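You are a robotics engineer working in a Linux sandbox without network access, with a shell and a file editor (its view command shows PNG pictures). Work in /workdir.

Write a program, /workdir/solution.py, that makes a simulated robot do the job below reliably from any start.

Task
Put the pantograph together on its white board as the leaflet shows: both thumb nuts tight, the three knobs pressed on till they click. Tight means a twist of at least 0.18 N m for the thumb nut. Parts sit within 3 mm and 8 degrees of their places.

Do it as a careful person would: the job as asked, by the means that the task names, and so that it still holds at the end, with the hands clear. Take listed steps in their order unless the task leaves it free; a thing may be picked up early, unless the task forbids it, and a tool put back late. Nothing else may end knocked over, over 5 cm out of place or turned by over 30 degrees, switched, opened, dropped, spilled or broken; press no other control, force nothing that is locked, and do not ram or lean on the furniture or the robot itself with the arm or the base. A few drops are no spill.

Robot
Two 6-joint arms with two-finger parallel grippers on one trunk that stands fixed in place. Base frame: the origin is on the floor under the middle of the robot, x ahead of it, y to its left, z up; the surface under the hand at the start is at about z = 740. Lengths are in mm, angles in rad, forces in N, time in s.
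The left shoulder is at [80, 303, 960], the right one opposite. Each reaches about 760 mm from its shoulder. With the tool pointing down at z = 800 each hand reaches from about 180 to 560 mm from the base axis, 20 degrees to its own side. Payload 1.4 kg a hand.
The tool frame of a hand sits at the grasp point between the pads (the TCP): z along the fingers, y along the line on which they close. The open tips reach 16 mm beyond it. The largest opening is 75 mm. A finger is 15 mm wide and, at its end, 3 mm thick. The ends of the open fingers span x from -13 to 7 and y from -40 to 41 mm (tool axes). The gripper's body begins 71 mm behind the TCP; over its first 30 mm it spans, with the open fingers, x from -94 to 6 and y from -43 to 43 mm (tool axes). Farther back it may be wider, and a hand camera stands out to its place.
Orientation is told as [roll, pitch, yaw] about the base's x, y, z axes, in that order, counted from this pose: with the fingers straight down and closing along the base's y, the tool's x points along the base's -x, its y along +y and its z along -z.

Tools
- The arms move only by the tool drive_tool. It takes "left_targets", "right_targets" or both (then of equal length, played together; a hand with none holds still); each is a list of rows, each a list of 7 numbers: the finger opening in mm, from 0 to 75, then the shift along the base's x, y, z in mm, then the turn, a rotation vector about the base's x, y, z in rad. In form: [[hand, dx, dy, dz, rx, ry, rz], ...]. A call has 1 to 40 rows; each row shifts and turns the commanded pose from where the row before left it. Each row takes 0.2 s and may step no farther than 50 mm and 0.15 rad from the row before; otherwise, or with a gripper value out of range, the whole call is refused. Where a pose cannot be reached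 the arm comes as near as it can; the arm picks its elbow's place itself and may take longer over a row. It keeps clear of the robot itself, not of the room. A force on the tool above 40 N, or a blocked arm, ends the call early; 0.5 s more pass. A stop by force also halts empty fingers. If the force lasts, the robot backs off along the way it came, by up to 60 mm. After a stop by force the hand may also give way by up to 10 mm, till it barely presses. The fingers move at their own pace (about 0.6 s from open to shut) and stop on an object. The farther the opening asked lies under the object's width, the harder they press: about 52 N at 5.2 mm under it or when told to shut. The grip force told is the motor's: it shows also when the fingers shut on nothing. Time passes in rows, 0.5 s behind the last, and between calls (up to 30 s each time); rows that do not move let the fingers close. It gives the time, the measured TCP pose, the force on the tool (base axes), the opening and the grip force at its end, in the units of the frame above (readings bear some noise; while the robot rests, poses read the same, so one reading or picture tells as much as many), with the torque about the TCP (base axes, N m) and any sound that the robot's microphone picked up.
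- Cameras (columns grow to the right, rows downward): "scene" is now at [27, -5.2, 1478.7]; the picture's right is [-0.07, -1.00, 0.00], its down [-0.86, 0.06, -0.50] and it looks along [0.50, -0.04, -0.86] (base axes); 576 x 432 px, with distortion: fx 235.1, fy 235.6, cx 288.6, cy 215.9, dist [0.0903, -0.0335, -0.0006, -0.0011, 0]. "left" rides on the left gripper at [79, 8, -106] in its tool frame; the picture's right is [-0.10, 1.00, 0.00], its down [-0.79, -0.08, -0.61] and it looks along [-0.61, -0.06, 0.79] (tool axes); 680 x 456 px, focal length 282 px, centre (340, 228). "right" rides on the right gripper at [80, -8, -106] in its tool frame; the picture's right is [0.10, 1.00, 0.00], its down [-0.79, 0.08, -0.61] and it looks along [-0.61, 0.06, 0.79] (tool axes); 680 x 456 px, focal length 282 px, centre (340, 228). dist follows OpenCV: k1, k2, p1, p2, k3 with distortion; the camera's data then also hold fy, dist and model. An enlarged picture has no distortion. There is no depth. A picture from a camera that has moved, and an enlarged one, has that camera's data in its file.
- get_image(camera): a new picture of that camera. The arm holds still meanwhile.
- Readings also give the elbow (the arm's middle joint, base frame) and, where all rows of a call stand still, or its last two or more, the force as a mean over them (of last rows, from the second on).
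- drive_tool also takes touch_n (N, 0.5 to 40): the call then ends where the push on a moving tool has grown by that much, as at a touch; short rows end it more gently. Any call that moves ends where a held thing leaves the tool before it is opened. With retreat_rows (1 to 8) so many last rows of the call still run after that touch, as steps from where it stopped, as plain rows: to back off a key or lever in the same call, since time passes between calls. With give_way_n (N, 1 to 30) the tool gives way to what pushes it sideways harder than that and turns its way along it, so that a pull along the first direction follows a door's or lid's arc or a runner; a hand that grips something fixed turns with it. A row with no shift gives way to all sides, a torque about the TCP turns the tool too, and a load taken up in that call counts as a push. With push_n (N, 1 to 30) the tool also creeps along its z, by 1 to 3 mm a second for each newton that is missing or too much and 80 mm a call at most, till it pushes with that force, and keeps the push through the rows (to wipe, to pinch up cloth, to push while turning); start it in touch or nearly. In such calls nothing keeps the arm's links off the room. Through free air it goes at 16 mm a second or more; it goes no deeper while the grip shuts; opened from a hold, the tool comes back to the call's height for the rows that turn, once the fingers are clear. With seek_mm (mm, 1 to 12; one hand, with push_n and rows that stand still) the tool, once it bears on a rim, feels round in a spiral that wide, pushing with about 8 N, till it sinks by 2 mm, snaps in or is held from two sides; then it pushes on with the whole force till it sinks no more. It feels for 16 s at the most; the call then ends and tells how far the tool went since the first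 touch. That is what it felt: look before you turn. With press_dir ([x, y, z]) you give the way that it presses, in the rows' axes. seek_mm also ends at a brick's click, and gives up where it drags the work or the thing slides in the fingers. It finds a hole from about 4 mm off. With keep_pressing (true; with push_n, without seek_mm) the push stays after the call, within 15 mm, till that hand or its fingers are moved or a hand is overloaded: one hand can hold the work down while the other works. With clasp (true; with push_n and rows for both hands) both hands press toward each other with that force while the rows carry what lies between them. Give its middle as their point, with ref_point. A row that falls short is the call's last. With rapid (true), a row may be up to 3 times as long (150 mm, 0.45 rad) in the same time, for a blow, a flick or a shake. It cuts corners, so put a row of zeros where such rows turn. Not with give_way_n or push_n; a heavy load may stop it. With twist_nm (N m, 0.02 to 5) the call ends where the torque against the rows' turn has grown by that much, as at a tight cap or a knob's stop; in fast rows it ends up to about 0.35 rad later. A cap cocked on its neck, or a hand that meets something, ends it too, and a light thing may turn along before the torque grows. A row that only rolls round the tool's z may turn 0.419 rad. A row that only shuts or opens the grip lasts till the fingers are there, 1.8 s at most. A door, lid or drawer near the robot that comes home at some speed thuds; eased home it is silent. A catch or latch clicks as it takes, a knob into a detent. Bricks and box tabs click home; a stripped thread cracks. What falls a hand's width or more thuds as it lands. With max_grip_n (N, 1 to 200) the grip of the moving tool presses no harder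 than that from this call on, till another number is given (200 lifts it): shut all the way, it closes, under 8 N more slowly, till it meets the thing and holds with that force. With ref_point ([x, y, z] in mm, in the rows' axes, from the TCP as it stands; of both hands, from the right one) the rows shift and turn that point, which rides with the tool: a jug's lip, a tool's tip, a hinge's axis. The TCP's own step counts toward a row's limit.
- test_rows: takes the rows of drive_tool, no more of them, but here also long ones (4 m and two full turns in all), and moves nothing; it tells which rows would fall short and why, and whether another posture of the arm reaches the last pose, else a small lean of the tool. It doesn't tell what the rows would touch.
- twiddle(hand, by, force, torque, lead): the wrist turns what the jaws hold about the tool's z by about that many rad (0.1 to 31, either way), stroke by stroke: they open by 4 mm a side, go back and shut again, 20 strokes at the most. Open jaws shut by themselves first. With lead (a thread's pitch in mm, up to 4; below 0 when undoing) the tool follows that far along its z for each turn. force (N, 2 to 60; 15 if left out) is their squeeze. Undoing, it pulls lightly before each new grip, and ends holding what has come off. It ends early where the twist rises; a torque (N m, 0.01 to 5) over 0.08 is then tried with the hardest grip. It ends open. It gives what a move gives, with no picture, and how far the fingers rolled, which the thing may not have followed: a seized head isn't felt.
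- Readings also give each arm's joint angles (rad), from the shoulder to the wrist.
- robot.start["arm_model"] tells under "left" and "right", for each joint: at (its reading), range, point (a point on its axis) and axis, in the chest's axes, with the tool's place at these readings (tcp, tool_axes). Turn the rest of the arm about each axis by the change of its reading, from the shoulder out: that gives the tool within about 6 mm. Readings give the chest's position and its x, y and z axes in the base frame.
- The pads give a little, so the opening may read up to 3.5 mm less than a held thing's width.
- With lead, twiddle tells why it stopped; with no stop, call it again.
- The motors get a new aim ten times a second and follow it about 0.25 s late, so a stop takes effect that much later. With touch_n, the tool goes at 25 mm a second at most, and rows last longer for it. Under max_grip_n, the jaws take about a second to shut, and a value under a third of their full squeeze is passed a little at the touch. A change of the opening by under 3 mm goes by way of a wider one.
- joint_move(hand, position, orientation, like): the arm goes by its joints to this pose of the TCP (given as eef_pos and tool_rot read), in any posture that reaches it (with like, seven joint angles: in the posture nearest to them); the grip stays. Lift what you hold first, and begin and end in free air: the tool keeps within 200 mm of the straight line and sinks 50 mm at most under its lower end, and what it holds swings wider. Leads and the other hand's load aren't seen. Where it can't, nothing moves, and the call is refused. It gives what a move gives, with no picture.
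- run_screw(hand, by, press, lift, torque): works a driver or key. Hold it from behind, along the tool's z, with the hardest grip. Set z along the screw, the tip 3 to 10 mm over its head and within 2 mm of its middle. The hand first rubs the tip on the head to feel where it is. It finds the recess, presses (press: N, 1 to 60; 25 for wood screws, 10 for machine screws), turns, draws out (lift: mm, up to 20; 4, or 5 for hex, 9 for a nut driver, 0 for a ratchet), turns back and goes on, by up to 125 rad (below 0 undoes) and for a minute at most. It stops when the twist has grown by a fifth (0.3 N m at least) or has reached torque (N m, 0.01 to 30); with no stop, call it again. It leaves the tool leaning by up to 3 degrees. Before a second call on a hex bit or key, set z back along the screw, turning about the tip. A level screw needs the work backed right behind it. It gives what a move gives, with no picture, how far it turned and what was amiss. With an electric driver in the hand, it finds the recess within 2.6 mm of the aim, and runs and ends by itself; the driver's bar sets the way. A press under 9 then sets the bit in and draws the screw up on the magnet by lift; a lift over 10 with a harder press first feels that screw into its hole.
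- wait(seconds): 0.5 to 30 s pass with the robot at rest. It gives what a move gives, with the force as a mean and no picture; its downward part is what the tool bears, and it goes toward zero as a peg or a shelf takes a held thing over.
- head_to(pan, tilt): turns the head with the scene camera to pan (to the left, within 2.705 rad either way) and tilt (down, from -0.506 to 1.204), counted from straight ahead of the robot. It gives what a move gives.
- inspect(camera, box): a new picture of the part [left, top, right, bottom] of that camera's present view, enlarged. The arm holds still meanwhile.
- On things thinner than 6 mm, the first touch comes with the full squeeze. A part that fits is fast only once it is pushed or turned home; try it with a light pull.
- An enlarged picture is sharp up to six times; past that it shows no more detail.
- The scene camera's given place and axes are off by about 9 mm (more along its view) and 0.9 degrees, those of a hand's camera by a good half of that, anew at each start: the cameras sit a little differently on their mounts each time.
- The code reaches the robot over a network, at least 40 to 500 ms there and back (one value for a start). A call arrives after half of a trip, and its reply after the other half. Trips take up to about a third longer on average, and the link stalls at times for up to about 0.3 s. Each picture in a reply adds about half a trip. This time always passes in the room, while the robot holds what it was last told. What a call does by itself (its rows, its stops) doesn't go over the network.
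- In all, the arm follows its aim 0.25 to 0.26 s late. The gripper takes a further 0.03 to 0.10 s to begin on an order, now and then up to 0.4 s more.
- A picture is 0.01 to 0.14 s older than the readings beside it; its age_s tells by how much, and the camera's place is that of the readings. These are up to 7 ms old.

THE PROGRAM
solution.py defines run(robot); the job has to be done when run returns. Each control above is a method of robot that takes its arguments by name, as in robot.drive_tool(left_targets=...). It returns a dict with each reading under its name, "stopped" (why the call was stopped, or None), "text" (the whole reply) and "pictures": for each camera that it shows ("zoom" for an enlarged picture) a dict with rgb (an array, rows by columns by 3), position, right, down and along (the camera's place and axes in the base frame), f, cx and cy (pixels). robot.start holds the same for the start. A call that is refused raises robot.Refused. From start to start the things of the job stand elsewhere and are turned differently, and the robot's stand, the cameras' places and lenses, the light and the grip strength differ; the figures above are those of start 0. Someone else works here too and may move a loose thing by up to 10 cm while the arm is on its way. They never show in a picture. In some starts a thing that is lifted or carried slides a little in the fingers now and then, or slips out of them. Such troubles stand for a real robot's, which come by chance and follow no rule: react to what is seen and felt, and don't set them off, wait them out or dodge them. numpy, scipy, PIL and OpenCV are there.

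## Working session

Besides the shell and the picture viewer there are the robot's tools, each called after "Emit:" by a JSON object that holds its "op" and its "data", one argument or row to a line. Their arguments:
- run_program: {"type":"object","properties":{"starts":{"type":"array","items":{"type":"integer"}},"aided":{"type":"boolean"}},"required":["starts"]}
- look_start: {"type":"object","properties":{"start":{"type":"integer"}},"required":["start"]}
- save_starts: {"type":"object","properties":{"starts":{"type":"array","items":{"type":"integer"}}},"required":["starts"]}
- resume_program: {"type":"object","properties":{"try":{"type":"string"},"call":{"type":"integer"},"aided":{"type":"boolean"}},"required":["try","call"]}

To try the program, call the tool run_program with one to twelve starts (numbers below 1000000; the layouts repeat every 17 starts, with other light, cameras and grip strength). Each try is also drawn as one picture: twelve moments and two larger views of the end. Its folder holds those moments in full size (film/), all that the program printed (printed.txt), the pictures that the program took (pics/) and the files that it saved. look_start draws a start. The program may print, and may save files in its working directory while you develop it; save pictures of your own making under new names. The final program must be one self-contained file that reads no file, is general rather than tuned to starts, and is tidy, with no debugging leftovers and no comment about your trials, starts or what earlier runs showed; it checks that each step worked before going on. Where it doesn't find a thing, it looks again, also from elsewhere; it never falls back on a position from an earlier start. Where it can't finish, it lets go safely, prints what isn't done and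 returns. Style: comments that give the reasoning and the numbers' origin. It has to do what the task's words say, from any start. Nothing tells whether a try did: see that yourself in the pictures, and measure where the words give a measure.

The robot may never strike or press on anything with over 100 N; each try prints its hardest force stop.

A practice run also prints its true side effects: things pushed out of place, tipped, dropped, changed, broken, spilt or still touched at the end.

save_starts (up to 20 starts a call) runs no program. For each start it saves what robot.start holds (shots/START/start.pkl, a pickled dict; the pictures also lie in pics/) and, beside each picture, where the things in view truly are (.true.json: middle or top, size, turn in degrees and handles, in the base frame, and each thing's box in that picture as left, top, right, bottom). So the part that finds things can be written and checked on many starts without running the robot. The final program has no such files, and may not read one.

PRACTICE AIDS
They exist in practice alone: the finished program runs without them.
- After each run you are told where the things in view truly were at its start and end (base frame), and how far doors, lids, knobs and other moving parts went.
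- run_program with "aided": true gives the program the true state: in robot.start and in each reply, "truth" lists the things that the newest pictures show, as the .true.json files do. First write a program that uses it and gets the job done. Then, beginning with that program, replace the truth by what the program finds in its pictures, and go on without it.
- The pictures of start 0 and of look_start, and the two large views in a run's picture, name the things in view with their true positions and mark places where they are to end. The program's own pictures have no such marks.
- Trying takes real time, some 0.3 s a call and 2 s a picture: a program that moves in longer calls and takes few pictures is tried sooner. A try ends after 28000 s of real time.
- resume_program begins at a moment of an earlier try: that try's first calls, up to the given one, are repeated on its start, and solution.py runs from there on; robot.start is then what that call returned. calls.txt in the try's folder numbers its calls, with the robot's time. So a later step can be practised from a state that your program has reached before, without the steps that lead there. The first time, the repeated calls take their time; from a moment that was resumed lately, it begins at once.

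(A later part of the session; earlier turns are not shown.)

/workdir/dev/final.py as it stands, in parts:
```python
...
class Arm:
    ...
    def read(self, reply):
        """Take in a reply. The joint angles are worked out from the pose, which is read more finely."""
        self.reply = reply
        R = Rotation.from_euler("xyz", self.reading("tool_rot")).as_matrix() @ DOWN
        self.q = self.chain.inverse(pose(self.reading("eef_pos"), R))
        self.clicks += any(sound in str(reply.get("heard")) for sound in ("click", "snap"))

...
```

Emit:
{"op": "run_program", "data": {
  "starts": [152,153,154,155,156,169,170,171,172,173,4711,90210]
}}

```text
start 152: the program ran to its end; ended at 2010 s after 1177 calls; force stops 0; side effects: none; picture: runs/033_start152/film.png
truly, at the start (base frame, mm): threaded foot middle [366.0, -342.0, 765.0], turned 41.0 degrees; threaded foot middle [318.0, -216.0, 765.0], turned 126.0 degrees; pivot foot middle [508.0, -273.0, 765.0], turned 132.0 degrees; pivot foot middle [380.0, -287.0, 765.0], turned -12.0 degrees; long bar middle [468.0, 383.0, 756.0], turned 28.0 degrees; short bar middle [444.0, 429.0, 756.0], turned 28.0 degrees; long bar middle [420.0, 475.0, 756.0], turned 28.0 degrees; short bar middle [395.0, 521.0, 756.0], turned 28.0 degrees; lead holder middle [437.0, -328.0, 782.0], turned -76.0 degrees; ring weight middle [674.0, -101.0, 745.0], turned -45.0 degrees; thumb nut middle [742.0, -251.0, 748.0], turned 170.0 degrees; thumb nut middle [420.0, -231.0, 748.0], turned 13.0 degrees; pivot knob middle [437.0, -144.0, 749.0], turned 75.0 degrees; pivot knob middle [317.0, -283.0, 749.0], turned -4.0 degrees; anchor knob middle [532.0, -193.0, 749.0], turned -161.0 degrees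; pantograph board middle [447.0, 90.0, 767.0], turned -90.0 degrees
truly, at the end (base frame, mm): threaded foot middle [453.0, 13.0, 779.0], turned 88.0 degrees; pivot foot middle [547.0, 90.0, 779.0], turned -180.0 degrees; long bar middle [454.0, 168.0, 779.0], turned -39.0 degrees; short bar middle [406.0, 51.0, 778.0], turned -39.0 degrees; long bar middle [454.0, 13.0, 787.0], turned 40.0 degrees; short bar middle [406.0, 129.0, 788.0], turned 39.0 degrees; ring weight middle [359.0, -66.0, 817.0], turned -34.0 degrees; thumb nut middle [453.0, 13.0, 800.0], turned -157.0 degrees; thumb nut middle [453.0, 168.0, 800.0], turned 45.0 degrees; pivot knob middle [547.0, 90.0, 801.0], turned 105.0 degrees; pivot knob middle [359.0, 90.0, 801.0], turned -8.0 degrees; anchor knob middle [359.0, 245.0, 792.0], turned -90.0 degrees; bar rest middle [432.0, 452.0, 746.0], turned -62.0 degrees; brass collar middle [367.0, 770.0, 744.0], turned 63.0 degrees; holder block middle [437.0, -328.0, 762.0], turned -76.0 degrees; top handle middle [477.0, 760.0, 773.0], turned 90.0 degrees
The pantograph is put together.

start 153: the program ran to its end; ended at 1797 s after 1071 calls; force stops 0; side effects: none; picture: runs/033_start153/film.png
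truly, at the start (base frame, mm): threaded foot middle [333.0, -417.0, 765.0], turned -76.0 degrees; threaded foot middle [484.0, -352.0, 765.0], turned 39.0 degrees; pivot foot middle [342.0, -471.0, 765.0], turned 64.0 degrees; pivot foot middle [449.0, -406.0, 765.0], turned 64.0 degrees; long bar middle [509.0, 238.0, 756.0], turned 10.0 degrees; short bar middle [500.0, 289.0, 756.0], turned 10.0 degrees; long bar middle [492.0, 340.0, 756.0], turned 10.0 degrees; short bar middle [483.0, 392.0, 756.0], turned 10.0 degrees; lead holder middle [574.0, -387.0, 782.0], turned -99.0 degrees; ring weight middle [302.0, -356.0, 745.0], turned 57.0 degrees; thumb nut middle [681.0, -420.0, 748.0], turned 154.0 degrees; thumb nut middle [410.0, -461.0, 748.0], turned 54.0 degrees; pivot knob middle [292.0, -287.0, 749.0], turned -11.0 degrees; pivot knob middle [401.0, -357.0, 749.0], turned 10.0 degrees; anchor knob middle [393.0, -406.0, 749.0], turned -72.0 degrees; bar rest middle [496.0, 315.0, 746.0], turned -80.0 degrees
truly, at the end (base frame, mm): threaded foot middle [453.0, -138.0, 779.0], turned -2.0 degrees; threaded foot middle [453.0, 17.0, 779.0], turned 88.0 degrees; pivot foot middle [359.0, -60.0, 779.0], turned -180.0 degrees; long bar middle [453.0, 18.0, 779.0], turned -39.0 degrees; short bar middle [406.0, -99.0, 778.0], turned -39.0 degrees; long bar middle [454.0, -138.0, 787.0], turned -141.0 degrees; short bar middle [406.0, -21.0, 788.0], turned 39.0 degrees; ring weight middle [359.0, -214.0, 817.0], turned 144.0 degrees; thumb nut middle [453.0, -138.0, 800.0], turned 129.0 degrees; thumb nut middle [453.0, 17.0, 800.0], turned 84.0 degrees; pivot knob middle [359.0, -60.0, 801.0], turned -28.0 degrees; pivot knob middle [547.0, -60.0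, 801.0], turned 56.0 degrees; anchor knob middle [359.0, 95.0, 792.0], turned -7.0 degrees; brass collar middle [367.0, 620.0, 744.0], turned 63.0 degrees; top handle middle [477.0, 610.0, 773.0], turned 90.0 degrees; short spacer middle [417.0, 700.0, 744.0], turned -73.0 degrees
The pantograph is put together.

start 154: the program ran to its end; ended at 2057 s after 1266 calls; force stops 0; side effects: none; picture: runs/033_start154/film.png
truly, at the start (base frame, mm): threaded foot middle [352.0, -210.0, 765.0], turned -108.0 degrees; threaded foot middle [501.0, -216.0, 765.0], turned 59.0 degrees; pivot foot middle [441.0, -345.0, 765.0], turned 116.0 degrees; pivot foot middle [344.0, -423.0, 765.0], turned -42.0 degrees; long bar middle [468.0, 325.0, 756.0], turned 4.0 degrees; short bar middle [465.0, 376.0, 756.0], turned 4.0 degrees; long bar middle [461.0, 428.0, 756.0], turned 4.0 degrees; short bar middle [458.0, 480.0, 756.0], turned 4.0 degrees; ring weight middle [532.0, -273.0, 745.0], turned 85.0 degrees; thumb nut middle [391.0, -421.0, 748.0], turned -76.0 degrees; thumb nut middle [675.0, -288.0, 748.0], turned -118.0 degrees; pivot knob middle [666.0, -1.0, 749.0], turned 150.0 degrees; pivot knob middle [481.0, -287.0, 749.0], turned -30.0 degrees; anchor knob middle [422.0, -190.0, 749.0], turned -108.0 degrees; bar rest middle [463.0, 402.0, 746.0], turned -86.0 degrees; holder block middle [534.0, -350.0, 762.0], turned -120.0 degrees
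truly, at the end (base frame, mm): threaded foot middle [503.0, -38.0, 779.0], turned -92.0 degrees; pivot foot middle [597.0, 40.0, 779.0], turned -180.0 degrees; pivot foot middle [409.0, 40.0, 779.0], turned -1.0 degrees; long bar middle [503.0, 117.0, 779.0], turned -39.0 degrees; short bar middle [456.0, 1.0, 778.0], turned -39.0 degrees; long bar middle [503.0, -37.0, 787.0], turned 40.0 degrees; short bar middle [456.0, 78.0, 788.0], turned 40.0 degrees; lead holder middle [409.0, -115.0, 789.0], turned -80.0 degrees; ring weight middle [409.0, -116.0, 817.0], turned 113.0 degrees; thumb nut middle [503.0, -38.0, 800.0], turned -64.0 degrees; thumb nut middle [503.0, 117.0, 800.0], turned -75.0 degrees; pivot knob middle [597.0, 40.0, 801.0], turned 162.0 degrees; pivot knob middle [409.0, 40.0, 801.0], turned 21.0 degrees; anchor knob middle [409.0, 195.0, 792.0], turned -79.0 degrees; brass collar middle [417.0, 720.0, 744.0], turned 63.0 degrees; bar rest middle [463.0, 402.0, 746.0], turned -86.0 degrees
Trouble: the fingers closed to 0.0 mm on the nut.
The pantograph is put together.

start 155: the program ran to its end; ended at 1819 s after 1025 calls; force stops 0; side effects: none; picture: runs/033_start155/film.png
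truly, at the start (base frame, mm): threaded foot middle [547.0, -348.0, 765.0], turned 52.0 degrees; threaded foot middle [441.0, -191.0, 765.0], turned -16.0 degrees; pivot foot middle [399.0, -242.0, 765.0], turned 62.0 degrees; pivot foot middle [528.0, -301.0, 765.0], turned -43.0 degrees; long bar middle [453.0, 325.0, 756.0], turned -7.0 degrees; short bar middle [459.0, 376.0, 756.0], turned -7.0 degrees; long bar middle [466.0, 428.0, 756.0], turned -7.0 degrees; short bar middle [472.0, 480.0, 756.0], turned -7.0 degrees; lead holder middle [449.0, -348.0, 782.0], turned -120.0 degrees; ring weight middle [304.0, -242.0, 745.0], turned 5.0 degrees; thumb nut middle [524.0, -403.0, 748.0], turned -85.0 degrees; thumb nut middle [376.0, -344.0, 748.0], turned -49.0 degrees; pivot knob middle [556.0, -230.0, 749.0], turned -86.0 degrees; pivot knob middle [286.0, -419.0, 749.0], turned 60.0 degrees; anchor knob middle [415.0, -412.0, 749.0], turned -5.0 degrees; pantograph board middle [447.0, 40.0, 767.0], turned -90.0 degrees
truly, at the end (base frame, mm): threaded foot middle [453.0, 118.0, 779.0], turned -3.0 degrees; pivot foot middle [547.0, 40.0, 779.0], turned 90.0 degrees; long bar middle [453.0, 117.0, 779.0], turned -39.0 degrees; short bar middle [405.0, 1.0, 778.0], turned -39.0 degrees; long bar middle [453.0, -37.0, 787.0], turned -141.0 degrees; short bar middle [405.0, 79.0, 788.0], turned 39.0 degrees; ring weight middle [358.0, -116.0, 817.0], turned -21.0 degrees; thumb nut middle [453.0, -38.0, 800.0], turned -83.0 degrees; thumb nut middle [453.0, 118.0, 800.0], turned -93.0 degrees; pivot knob middle [547.0, 40.0, 801.0], turned -48.0 degrees; pivot knob middle [358.0, 40.0, 801.0], turned 174.0 degrees; anchor knob middle [359.0, 195.0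, 792.0], turned 71.0 degrees; brass collar middle [367.0, 720.0, 744.0], turned 63.0 degrees; bar rest middle [462.0, 402.0, 746.0], turned -97.0 degrees; holder block middle [448.0, -348.0, 762.0], turned -120.0 degrees; top handle middle [477.0, 710.0, 773.0], turned 90.0 degrees
Trouble: the thumb nut is not where it was.
The pantograph is put together.

start 156: the program ran to its end; ended at 1886 s after 1159 calls; force stops 0; side effects: none; picture: runs/033_start156/film.png
truly, at the start (base frame, mm): threaded foot middle [513.0, -259.0, 765.0], turned -37.0 degrees; threaded foot middle [380.0, -435.0, 765.0], turned 84.0 degrees; pivot foot middle [385.0, -292.0, 765.0], turned -107.0 degrees; pivot foot middle [269.0, -304.0, 765.0], turned 35.0 degrees; long bar middle [333.0, 272.0, 756.0], turned -11.0 degrees; short bar middle [343.0, 323.0, 756.0], turned -11.0 degrees; long bar middle [353.0, 375.0, 756.0], turned -11.0 degrees; short bar middle [363.0, 426.0, 756.0], turned -11.0 degrees; lead holder middle [295.0, -377.0, 782.0], turned -90.0 degrees; ring weight middle [477.0, -469.0, 745.0], turned -62.0 degrees; thumb nut middle [318.0, -272.0, 748.0], turned -93.0 degrees; thumb nut middle [626.0, -231.0, 748.0], turned 67.0 degrees; pivot knob middle [374.0, -343.0, 749.0], turned -69.0 degrees; pivot knob middle [241.0, -362.0, 749.0], turned -71.0 degrees; anchor knob middle [449.0, -375.0, 749.0], turned -17.0 degrees; bar rest middle [348.0, 349.0, 746.0], turned -101.0 degrees
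truly, at the end (base frame, mm): threaded foot middle [353.0, -88.0, 779.0], turned 178.0 degrees; pivot foot middle [259.0, -10.0, 779.0], turned 180.0 degrees; long bar middle [354.0, 68.0, 779.0], turned -39.0 degrees; short bar middle [305.0, -49.0, 778.0], turned -39.0 degrees; long bar middle [353.0, -88.0, 787.0], turned -140.0 degrees; short bar middle [306.0, 29.0, 788.0], turned 39.0 degrees; lead holder middle [259.0, -166.0, 789.0], turned 11.0 degrees; ring weight middle [259.0, -166.0, 817.0], turned 11.0 degrees; thumb nut middle [353.0, 67.0, 800.0], turned -130.0 degrees; thumb nut middle [353.0, -88.0, 800.0], turned 2.0 degrees; pivot knob middle [447.0, -10.0, 801.0], turned -14.0 degrees; pivot knob middle [259.0, -10.0, 801.0], turned 65.0 degrees; anchor knob middle [259.0, 145.0, 792.0], turned 42.0 degrees; brass collar middle [267.0, 670.0, 744.0], turned 63.0 degrees; top handle middle [377.0, 660.0, 773.0], turned 90.0 degrees; holder block middle [295.0, -377.0, 762.0], turned -90.0 degrees
Trouble: the ring weight is not where it was.
The pantograph is put together.

start 169: the program ran to its end; ended at 2033 s after 1142 calls; force stops 0; side effects: none; picture: runs/033_start169/film.png
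truly, at the start (base frame, mm): threaded foot middle [366.0, -342.0, 765.0], turned 41.0 degrees; threaded foot middle [318.0, -216.0, 765.0], turned 126.0 degrees; pivot foot middle [508.0, -273.0, 765.0], turned 132.0 degrees; pivot foot middle [380.0, -287.0, 765.0], turned -12.0 degrees; long bar middle [468.0, 383.0, 756.0], turned 28.0 degrees; short bar middle [444.0, 429.0, 756.0], turned 28.0 degrees; long bar middle [420.0, 475.0, 756.0], turned 28.0 degrees; short bar middle [395.0, 521.0, 756.0], turned 28.0 degrees; lead holder middle [437.0, -328.0, 782.0], turned -76.0 degrees; ring weight middle [674.0, -101.0, 745.0], turned -45.0 degrees; thumb nut middle [742.0, -251.0, 748.0], turned 170.0 degrees; thumb nut middle [420.0, -231.0, 748.0], turned 13.0 degrees; pivot knob middle [437.0, -144.0, 749.0], turned 75.0 degrees; pivot knob middle [317.0, -283.0, 749.0], turned -4.0 degrees; anchor knob middle [532.0, -193.0, 749.0], turned -161.0 degrees; holder block middle [437.0, -328.0, 762.0], turned -76.0 degrees
truly, at the end (base frame, mm): threaded foot middle [453.0, 13.0, 779.0], turned 88.0 degrees; pivot foot middle [547.0, 90.0, 779.0], turned 180.0 degrees; pivot foot middle [359.0, 90.0, 779.0], turned 0.0 degrees; long bar middle [453.0, 167.0, 779.0], turned -39.0 degrees; short bar middle [406.0, 51.0, 778.0], turned -39.0 degrees; long bar middle [453.0, 13.0, 787.0], turned 40.0 degrees; short bar middle [406.0, 129.0, 788.0], turned 39.0 degrees; ring weight middle [360.0, -64.0, 817.0], turned -13.0 degrees; thumb nut middle [453.0, 13.0, 800.0], turned -170.0 degrees; thumb nut middle [453.0, 168.0, 800.0], turned 51.0 degrees; pivot knob middle [547.0, 90.0, 801.0], turned 98.0 degrees; pivot knob middle [359.0, 90.0, 801.0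], turned 2.0 degrees; anchor knob middle [359.0, 245.0, 792.0], turned -100.0 degrees; bar rest middle [432.0, 452.0, 746.0], turned -62.0 degrees; brass collar middle [367.0, 770.0, 744.0], turned 63.0 degrees; holder block middle [437.0, -328.0, 762.0], turned -76.0 degrees
Trouble: the thumb nut has slipped out of the fingers.
The pantograph is put together.

start 170: the program ran to its end; ended at 1629 s after 1092 calls; force stops 0; side effects: none; picture: runs/033_start170/film.png
truly, at the start (base frame, mm): threaded foot middle [333.0, -417.0, 765.0], turned -76.0 degrees; threaded foot middle [484.0, -352.0, 765.0], turned 39.0 degrees; pivot foot middle [342.0, -471.0, 765.0], turned 64.0 degrees; pivot foot middle [449.0, -406.0, 765.0], turned 64.0 degrees; long bar middle [509.0, 238.0, 756.0], turned 10.0 degrees; short bar middle [500.0, 289.0, 756.0], turned 10.0 degrees; long bar middle [492.0, 340.0, 756.0], turned 10.0 degrees; short bar middle [483.0, 392.0, 756.0], turned 10.0 degrees; lead holder middle [574.0, -387.0, 782.0], turned -99.0 degrees; ring weight middle [302.0, -356.0, 745.0], turned 57.0 degrees; thumb nut middle [681.0, -420.0, 748.0], turned 154.0 degrees; thumb nut middle [410.0, -461.0, 748.0], turned 54.0 degrees; pivot knob middle [292.0, -287.0, 749.0], turned -11.0 degrees; pivot knob middle [401.0, -357.0, 749.0], turned 10.0 degrees; anchor knob middle [393.0, -406.0, 749.0], turned -72.0 degrees; bar rest middle [496.0, 315.0, 746.0], turned -80.0 degrees
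truly, at the end (base frame, mm): threaded foot middle [453.0, -138.0, 779.0], turned -2.0 degrees; threaded foot middle [453.0, 17.0, 779.0], turned 87.0 degrees; pivot foot middle [359.0, -60.0, 779.0], turned -180.0 degrees; long bar middle [453.0, 17.0, 779.0], turned -39.0 degrees; short bar middle [405.0, -99.0, 778.0], turned -39.0 degrees; long bar middle [453.0, -137.0, 787.0], turned -141.0 degrees; short bar middle [405.0, -22.0, 788.0], turned 39.0 degrees; ring weight middle [357.0, -216.0, 817.0], turned 138.0 degrees; thumb nut middle [453.0, -138.0, 800.0], turned 123.0 degrees; thumb nut middle [453.0, 17.0, 800.0], turned 90.0 degrees; pivot knob middle [359.0, -60.0, 801.0], turned -38.0 degrees; pivot knob middle [547.0, -60.0, 801.0], turned 60.0 degrees; anchor knob middle [359.0, 95.0, 792.0], turned 0.0 degrees; brass collar middle [367.0, 620.0, 744.0], turned 63.0 degrees; top handle middle [477.0, 610.0, 773.0], turned 90.0 degrees; short spacer middle [417.0, 700.0, 744.0], turned -73.0 degrees
The pantograph is put together.

start 171: the program ran to its end; ended at 2000 s after 1224 calls; force stops 0; side effects: none; picture: runs/033_start171/film.png
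truly, at the start (base frame, mm): threaded foot middle [352.0, -210.0, 765.0], turned -108.0 degrees; threaded foot middle [501.0, -216.0, 765.0], turned 59.0 degrees; pivot foot middle [441.0, -345.0, 765.0], turned 116.0 degrees; pivot foot middle [344.0, -423.0, 765.0], turned -42.0 degrees; long bar middle [468.0, 325.0, 756.0], turned 4.0 degrees; short bar middle [465.0, 376.0, 756.0], turned 4.0 degrees; long bar middle [461.0, 428.0, 756.0], turned 4.0 degrees; short bar middle [458.0, 480.0, 756.0], turned 4.0 degrees; lead holder middle [534.0, -350.0, 782.0], turned -120.0 degrees; ring weight middle [532.0, -273.0, 745.0], turned 85.0 degrees; thumb nut middle [391.0, -421.0, 748.0], turned -76.0 degrees; thumb nut middle [675.0, -288.0, 748.0], turned -118.0 degrees; pivot knob middle [666.0, -1.0, 749.0], turned 150.0 degrees; pivot knob middle [481.0, -287.0, 749.0], turned -30.0 degrees; anchor knob middle [422.0, -190.0, 749.0], turned -108.0 degrees; bar rest middle [463.0, 402.0, 746.0], turned -86.0 degrees
truly, at the end (base frame, mm): threaded foot middle [503.0, -37.0, 779.0], turned -92.0 degrees; pivot foot middle [597.0, 40.0, 779.0], turned -179.0 degrees; long bar middle [503.0, 118.0, 779.0], turned -39.0 degrees; short bar middle [456.0, 1.0, 778.0], turned -39.0 degrees; long bar middle [504.0, -38.0, 787.0], turned 40.0 degrees; short bar middle [456.0, 79.0, 788.0], turned 39.0 degrees; lead holder middle [410.0, -117.0, 789.0], turned -79.0 degrees; ring weight middle [409.0, -116.0, 817.0], turned 113.0 degrees; thumb nut middle [503.0, -38.0, 800.0], turned -57.0 degrees; thumb nut middle [503.0, 118.0, 800.0], turned -91.0 degrees; pivot knob middle [597.0, 40.0, 801.0], turned 173.0 degrees; pivot knob middle [409.0, 40.0,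 801.0], turned 13.0 degrees; anchor knob middle [409.0, 195.0, 792.0], turned -73.0 degrees; bar rest middle [463.0, 402.0, 746.0], turned -86.0 degrees; brass collar middle [417.0, 720.0, 744.0], turned 63.0 degrees; top handle middle [527.0, 710.0, 773.0], turned 90.0 degrees
The pantograph is put together.

start 172: the program ran to its end; ended at 1635 s after 1038 calls; force stops 0; side effects: none; picture: runs/033_start172/film.png
truly, at the start (base frame, mm): threaded foot middle [547.0, -348.0, 765.0], turned 52.0 degrees; threaded foot middle [441.0, -191.0, 765.0], turned -16.0 degrees; pivot foot middle [399.0, -242.0, 765.0], turned 62.0 degrees; pivot foot middle [528.0, -301.0, 765.0], turned -43.0 degrees; long bar middle [453.0, 325.0, 756.0], turned -7.0 degrees; short bar middle [459.0, 376.0, 756.0], turned -7.0 degrees; long bar middle [466.0, 428.0, 756.0], turned -7.0 degrees; short bar middle [472.0, 480.0, 756.0], turned -7.0 degrees; lead holder middle [449.0, -348.0, 782.0], turned -120.0 degrees; ring weight middle [304.0, -242.0, 745.0], turned 5.0 degrees; thumb nut middle [524.0, -403.0, 748.0], turned -85.0 degrees; thumb nut middle [376.0, -344.0, 748.0], turned -49.0 degrees; pivot knob middle [556.0, -230.0, 749.0], turned -86.0 degrees; pivot knob middle [286.0, -419.0, 749.0], turned 60.0 degrees; anchor knob middle [415.0, -412.0, 749.0], turned -5.0 degrees; bar rest middle [462.0, 402.0, 746.0], turned -97.0 degrees
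truly, at the end (base frame, mm): threaded foot middle [453.0, 117.0, 779.0], turned -3.0 degrees; pivot foot middle [547.0, 40.0, 779.0], turned 90.0 degrees; long bar middle [453.0, 117.0, 779.0], turned -39.0 degrees; short bar middle [406.0, 1.0, 778.0], turned -39.0 degrees; long bar middle [453.0, -37.0, 787.0], turned -141.0 degrees; short bar middle [405.0, 79.0, 788.0], turned 39.0 degrees; ring weight middle [360.0, -116.0, 817.0], turned -29.0 degrees; thumb nut middle [453.0, -38.0, 800.0], turned -85.0 degrees; thumb nut middle [453.0, 117.0, 800.0], turned -30.0 degrees; pivot knob middle [547.0, 40.0, 801.0], turned -62.0 degrees; pivot knob middle [358.0, 40.0, 801.0], turned -177.0 degrees; anchor knob middle [359.0, 195.0, 792.0], turned 63.0 degrees; brass collar middle [367.0, 720.0, 744.0], turned 63.0 degrees; holder block middle [448.0, -348.0, 762.0], turned -119.0 degrees; bar rest middle [462.0, 402.0, 746.0], turned -97.0 degrees; top handle middle [477.0, 710.0, 773.0], turned 90.0 degrees
The pantograph is put together.

start 173: the program ran to its end; ended at 1649 s after 1080 calls; force stops 0; side effects: none; picture: runs/033_start173/film.png
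truly, at the start (base frame, mm): threaded foot middle [513.0, -259.0, 765.0], turned -37.0 degrees; threaded foot middle [380.0, -435.0, 765.0], turned 84.0 degrees; pivot foot middle [385.0, -292.0, 765.0], turned -107.0 degrees; pivot foot middle [269.0, -304.0, 765.0], turned 35.0 degrees; long bar middle [333.0, 272.0, 756.0], turned -11.0 degrees; short bar middle [343.0, 323.0, 756.0], turned -11.0 degrees; long bar middle [353.0, 375.0, 756.0], turned -11.0 degrees; short bar middle [363.0, 426.0, 756.0], turned -11.0 degrees; lead holder middle [295.0, -377.0, 782.0], turned -90.0 degrees; ring weight middle [477.0, -469.0, 745.0], turned -62.0 degrees; thumb nut middle [318.0, -272.0, 748.0], turned -93.0 degrees; thumb nut middle [626.0, -231.0, 748.0], turned 67.0 degrees; pivot knob middle [374.0, -343.0, 749.0], turned -69.0 degrees; pivot knob middle [241.0, -362.0, 749.0], turned -71.0 degrees; anchor knob middle [449.0, -375.0, 749.0], turned -17.0 degrees; bar rest middle [348.0, 349.0, 746.0], turned -101.0 degrees
truly, at the end (base frame, mm): threaded foot middle [353.0, -88.0, 779.0], turned 178.0 degrees; pivot foot middle [259.0, -10.0, 779.0], turned 180.0 degrees; long bar middle [353.0, 68.0, 779.0], turned -39.0 degrees; short bar middle [306.0, -49.0, 778.0], turned -40.0 degrees; long bar middle [353.0, -87.0, 787.0], turned -141.0 degrees; short bar middle [306.0, 29.0, 788.0], turned 39.0 degrees; lead holder middle [259.0, -165.0, 789.0], turned 12.0 degrees; ring weight middle [259.0, -164.0, 817.0], turned -7.0 degrees; thumb nut middle [353.0, 67.0, 800.0], turned -124.0 degrees; thumb nut middle [353.0, -88.0, 800.0], turned 3.0 degrees; pivot knob middle [447.0, -10.0, 801.0], turned -18.0 degrees; pivot knob middle [259.0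, -10.0, 801.0], turned 79.0 degrees; anchor knob middle [259.0, 145.0, 792.0], turned 37.0 degrees; brass collar middle [267.0, 670.0, 744.0], turned 63.0 degrees; holder block middle [295.0, -377.0, 762.0], turned -90.0 degrees; top handle middle [377.0, 660.0, 773.0], turned 90.0 degrees
The pantograph is put together.

start 4711: the program ran to its end; ended at 1692 s after 1019 calls; force stops 0; side effects: none; picture: runs/033_start4711/film.png
truly, at the start (base frame, mm): threaded foot middle [547.0, -348.0, 765.0], turned 52.0 degrees; threaded foot middle [441.0, -191.0, 765.0], turned -16.0 degrees; pivot foot middle [399.0, -242.0, 765.0], turned 62.0 degrees; pivot foot middle [528.0, -301.0, 765.0], turned -43.0 degrees; long bar middle [453.0, 325.0, 756.0], turned -7.0 degrees; short bar middle [459.0, 376.0, 756.0], turned -7.0 degrees; long bar middle [466.0, 428.0, 756.0], turned -7.0 degrees; short bar middle [472.0, 480.0, 756.0], turned -7.0 degrees; lead holder middle [449.0, -348.0, 782.0], turned -120.0 degrees; ring weight middle [304.0, -242.0, 745.0], turned 5.0 degrees; thumb nut middle [524.0, -403.0, 748.0], turned -85.0 degrees; thumb nut middle [376.0, -344.0, 748.0], turned -49.0 degrees; pivot knob middle [556.0, -230.0, 749.0], turned -86.0 degrees; pivot knob middle [286.0, -419.0, 749.0], turned 60.0 degrees; anchor knob middle [415.0, -412.0, 749.0], turned -5.0 degrees; bar rest middle [462.0, 402.0, 746.0], turned -97.0 degrees
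truly, at the end (base frame, mm): threaded foot middle [453.0, 118.0, 779.0], turned -2.0 degrees; pivot foot middle [547.0, 40.0, 779.0], turned 90.0 degrees; long bar middle [453.0, 117.0, 779.0], turned -39.0 degrees; short bar middle [406.0, 1.0, 778.0], turned -39.0 degrees; long bar middle [453.0, -37.0, 787.0], turned -140.0 degrees; short bar middle [406.0, 79.0, 788.0], turned 39.0 degrees; ring weight middle [359.0, -116.0, 817.0], turned -34.0 degrees; thumb nut middle [453.0, -38.0, 800.0], turned -86.0 degrees; thumb nut middle [453.0, 118.0, 800.0], turned -21.0 degrees; pivot knob middle [547.0, 40.0, 801.0], turned -58.0 degrees; pivot knob middle [359.0, 40.0, 801.0], turned 175.0 degrees; anchor knob middle [359.0, 195.0, 792.0], turned 75.0 degrees; brass collar middle [367.0, 720.0, 744.0], turned 63.0 degrees; holder block middle [449.0, -348.0, 762.0], turned -120.0 degrees; bar rest middle [462.0, 402.0, 746.0], turned -97.0 degrees; top handle middle [477.0, 710.0, 773.0], turned 90.0 degrees
The pantograph is put together.

start 90210: the program ran to its end; ended at 1700 s after 1038 calls; force stops 0; side effects: none; picture: runs/033_start90210/film.png
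truly, at the start (base frame, mm): threaded foot middle [292.0, -314.0, 765.0], turned -78.0 degrees; threaded foot middle [249.0, -352.0, 765.0], turned -24.0 degrees; pivot foot middle [550.0, -389.0, 765.0], turned 179.0 degrees; pivot foot middle [347.0, -321.0, 765.0], turned 17.0 degrees; long bar middle [348.0, 235.0, 756.0], turned 3.0 degrees; short bar middle [346.0, 287.0, 756.0], turned 3.0 degrees; long bar middle [343.0, 339.0, 756.0], turned 3.0 degrees; short bar middle [340.0, 391.0, 756.0], turned 3.0 degrees; lead holder middle [469.0, -348.0, 782.0], turned -60.0 degrees; ring weight middle [212.0, -541.0, 745.0], turned -20.0 degrees; thumb nut middle [282.0, -457.0, 748.0], turned 6.0 degrees; thumb nut middle [606.0, -319.0, 748.0], turned 24.0 degrees; pivot knob middle [430.0, -427.0, 749.0], turned 141.0 degrees; anchor knob middle [391.0, -521.0, 749.0], turned -89.0 degrees; bar rest middle [344.0, 313.0, 746.0], turned -87.0 degrees; holder block middle [469.0, -348.0, 762.0], turned -60.0 degrees
truly, at the end (base frame, mm): threaded foot middle [353.0, 18.0, 779.0], turned -92.0 degrees; threaded foot middle [353.0, -137.0, 779.0], turned 88.0 degrees; pivot foot middle [259.0, -60.0, 779.0], turned -90.0 degrees; long bar middle [353.0, 18.0, 779.0], turned -39.0 degrees; short bar middle [306.0, -99.0, 778.0], turned -39.0 degrees; long bar middle [353.0, -137.0, 787.0], turned -140.0 degrees; short bar middle [306.0, -21.0, 788.0], turned 39.0 degrees; ring weight middle [260.0, -215.0, 817.0], turned 53.0 degrees; thumb nut middle [353.0, -137.0, 800.0], turned 69.0 degrees; thumb nut middle [353.0, 18.0, 800.0], turned 40.0 degrees; pivot knob middle [447.0, -59.0, 801.0], turned -172.0 degrees; pivot knob middle [259.0, -60.0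, 801.0], turned 58.0 degrees; anchor knob middle [259.0, 95.0, 792.0], turned -4.0 degrees; brass collar middle [267.0, 620.0, 744.0], turned 63.0 degrees; top handle middle [377.0, 610.0, 773.0], turned 90.0 degrees; short spacer middle [317.0, 700.0, 744.0], turned -73.0 degrees
Trouble: the long bar has slipped out of the fingers.
The pantograph is put together.
```

```bash
cd /workdir; cmp solution.py dev/v24/final.py && echo same; python3 -c "import ast;ast.parse(open('solution.py').read());print('parses')"; wc -l solution.py; grep -nE "truth|open\(|imwrite|\.save\(|pickle|np\.load|imread" solution.py; ls -la solution.py; ls
```

```text
same
parses
1936 solution.py
-rw-r--r-- 1 agent agent 97991 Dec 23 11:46 solution.py
dev
mont.py
pics
runs
shots
solution.py
start0
```

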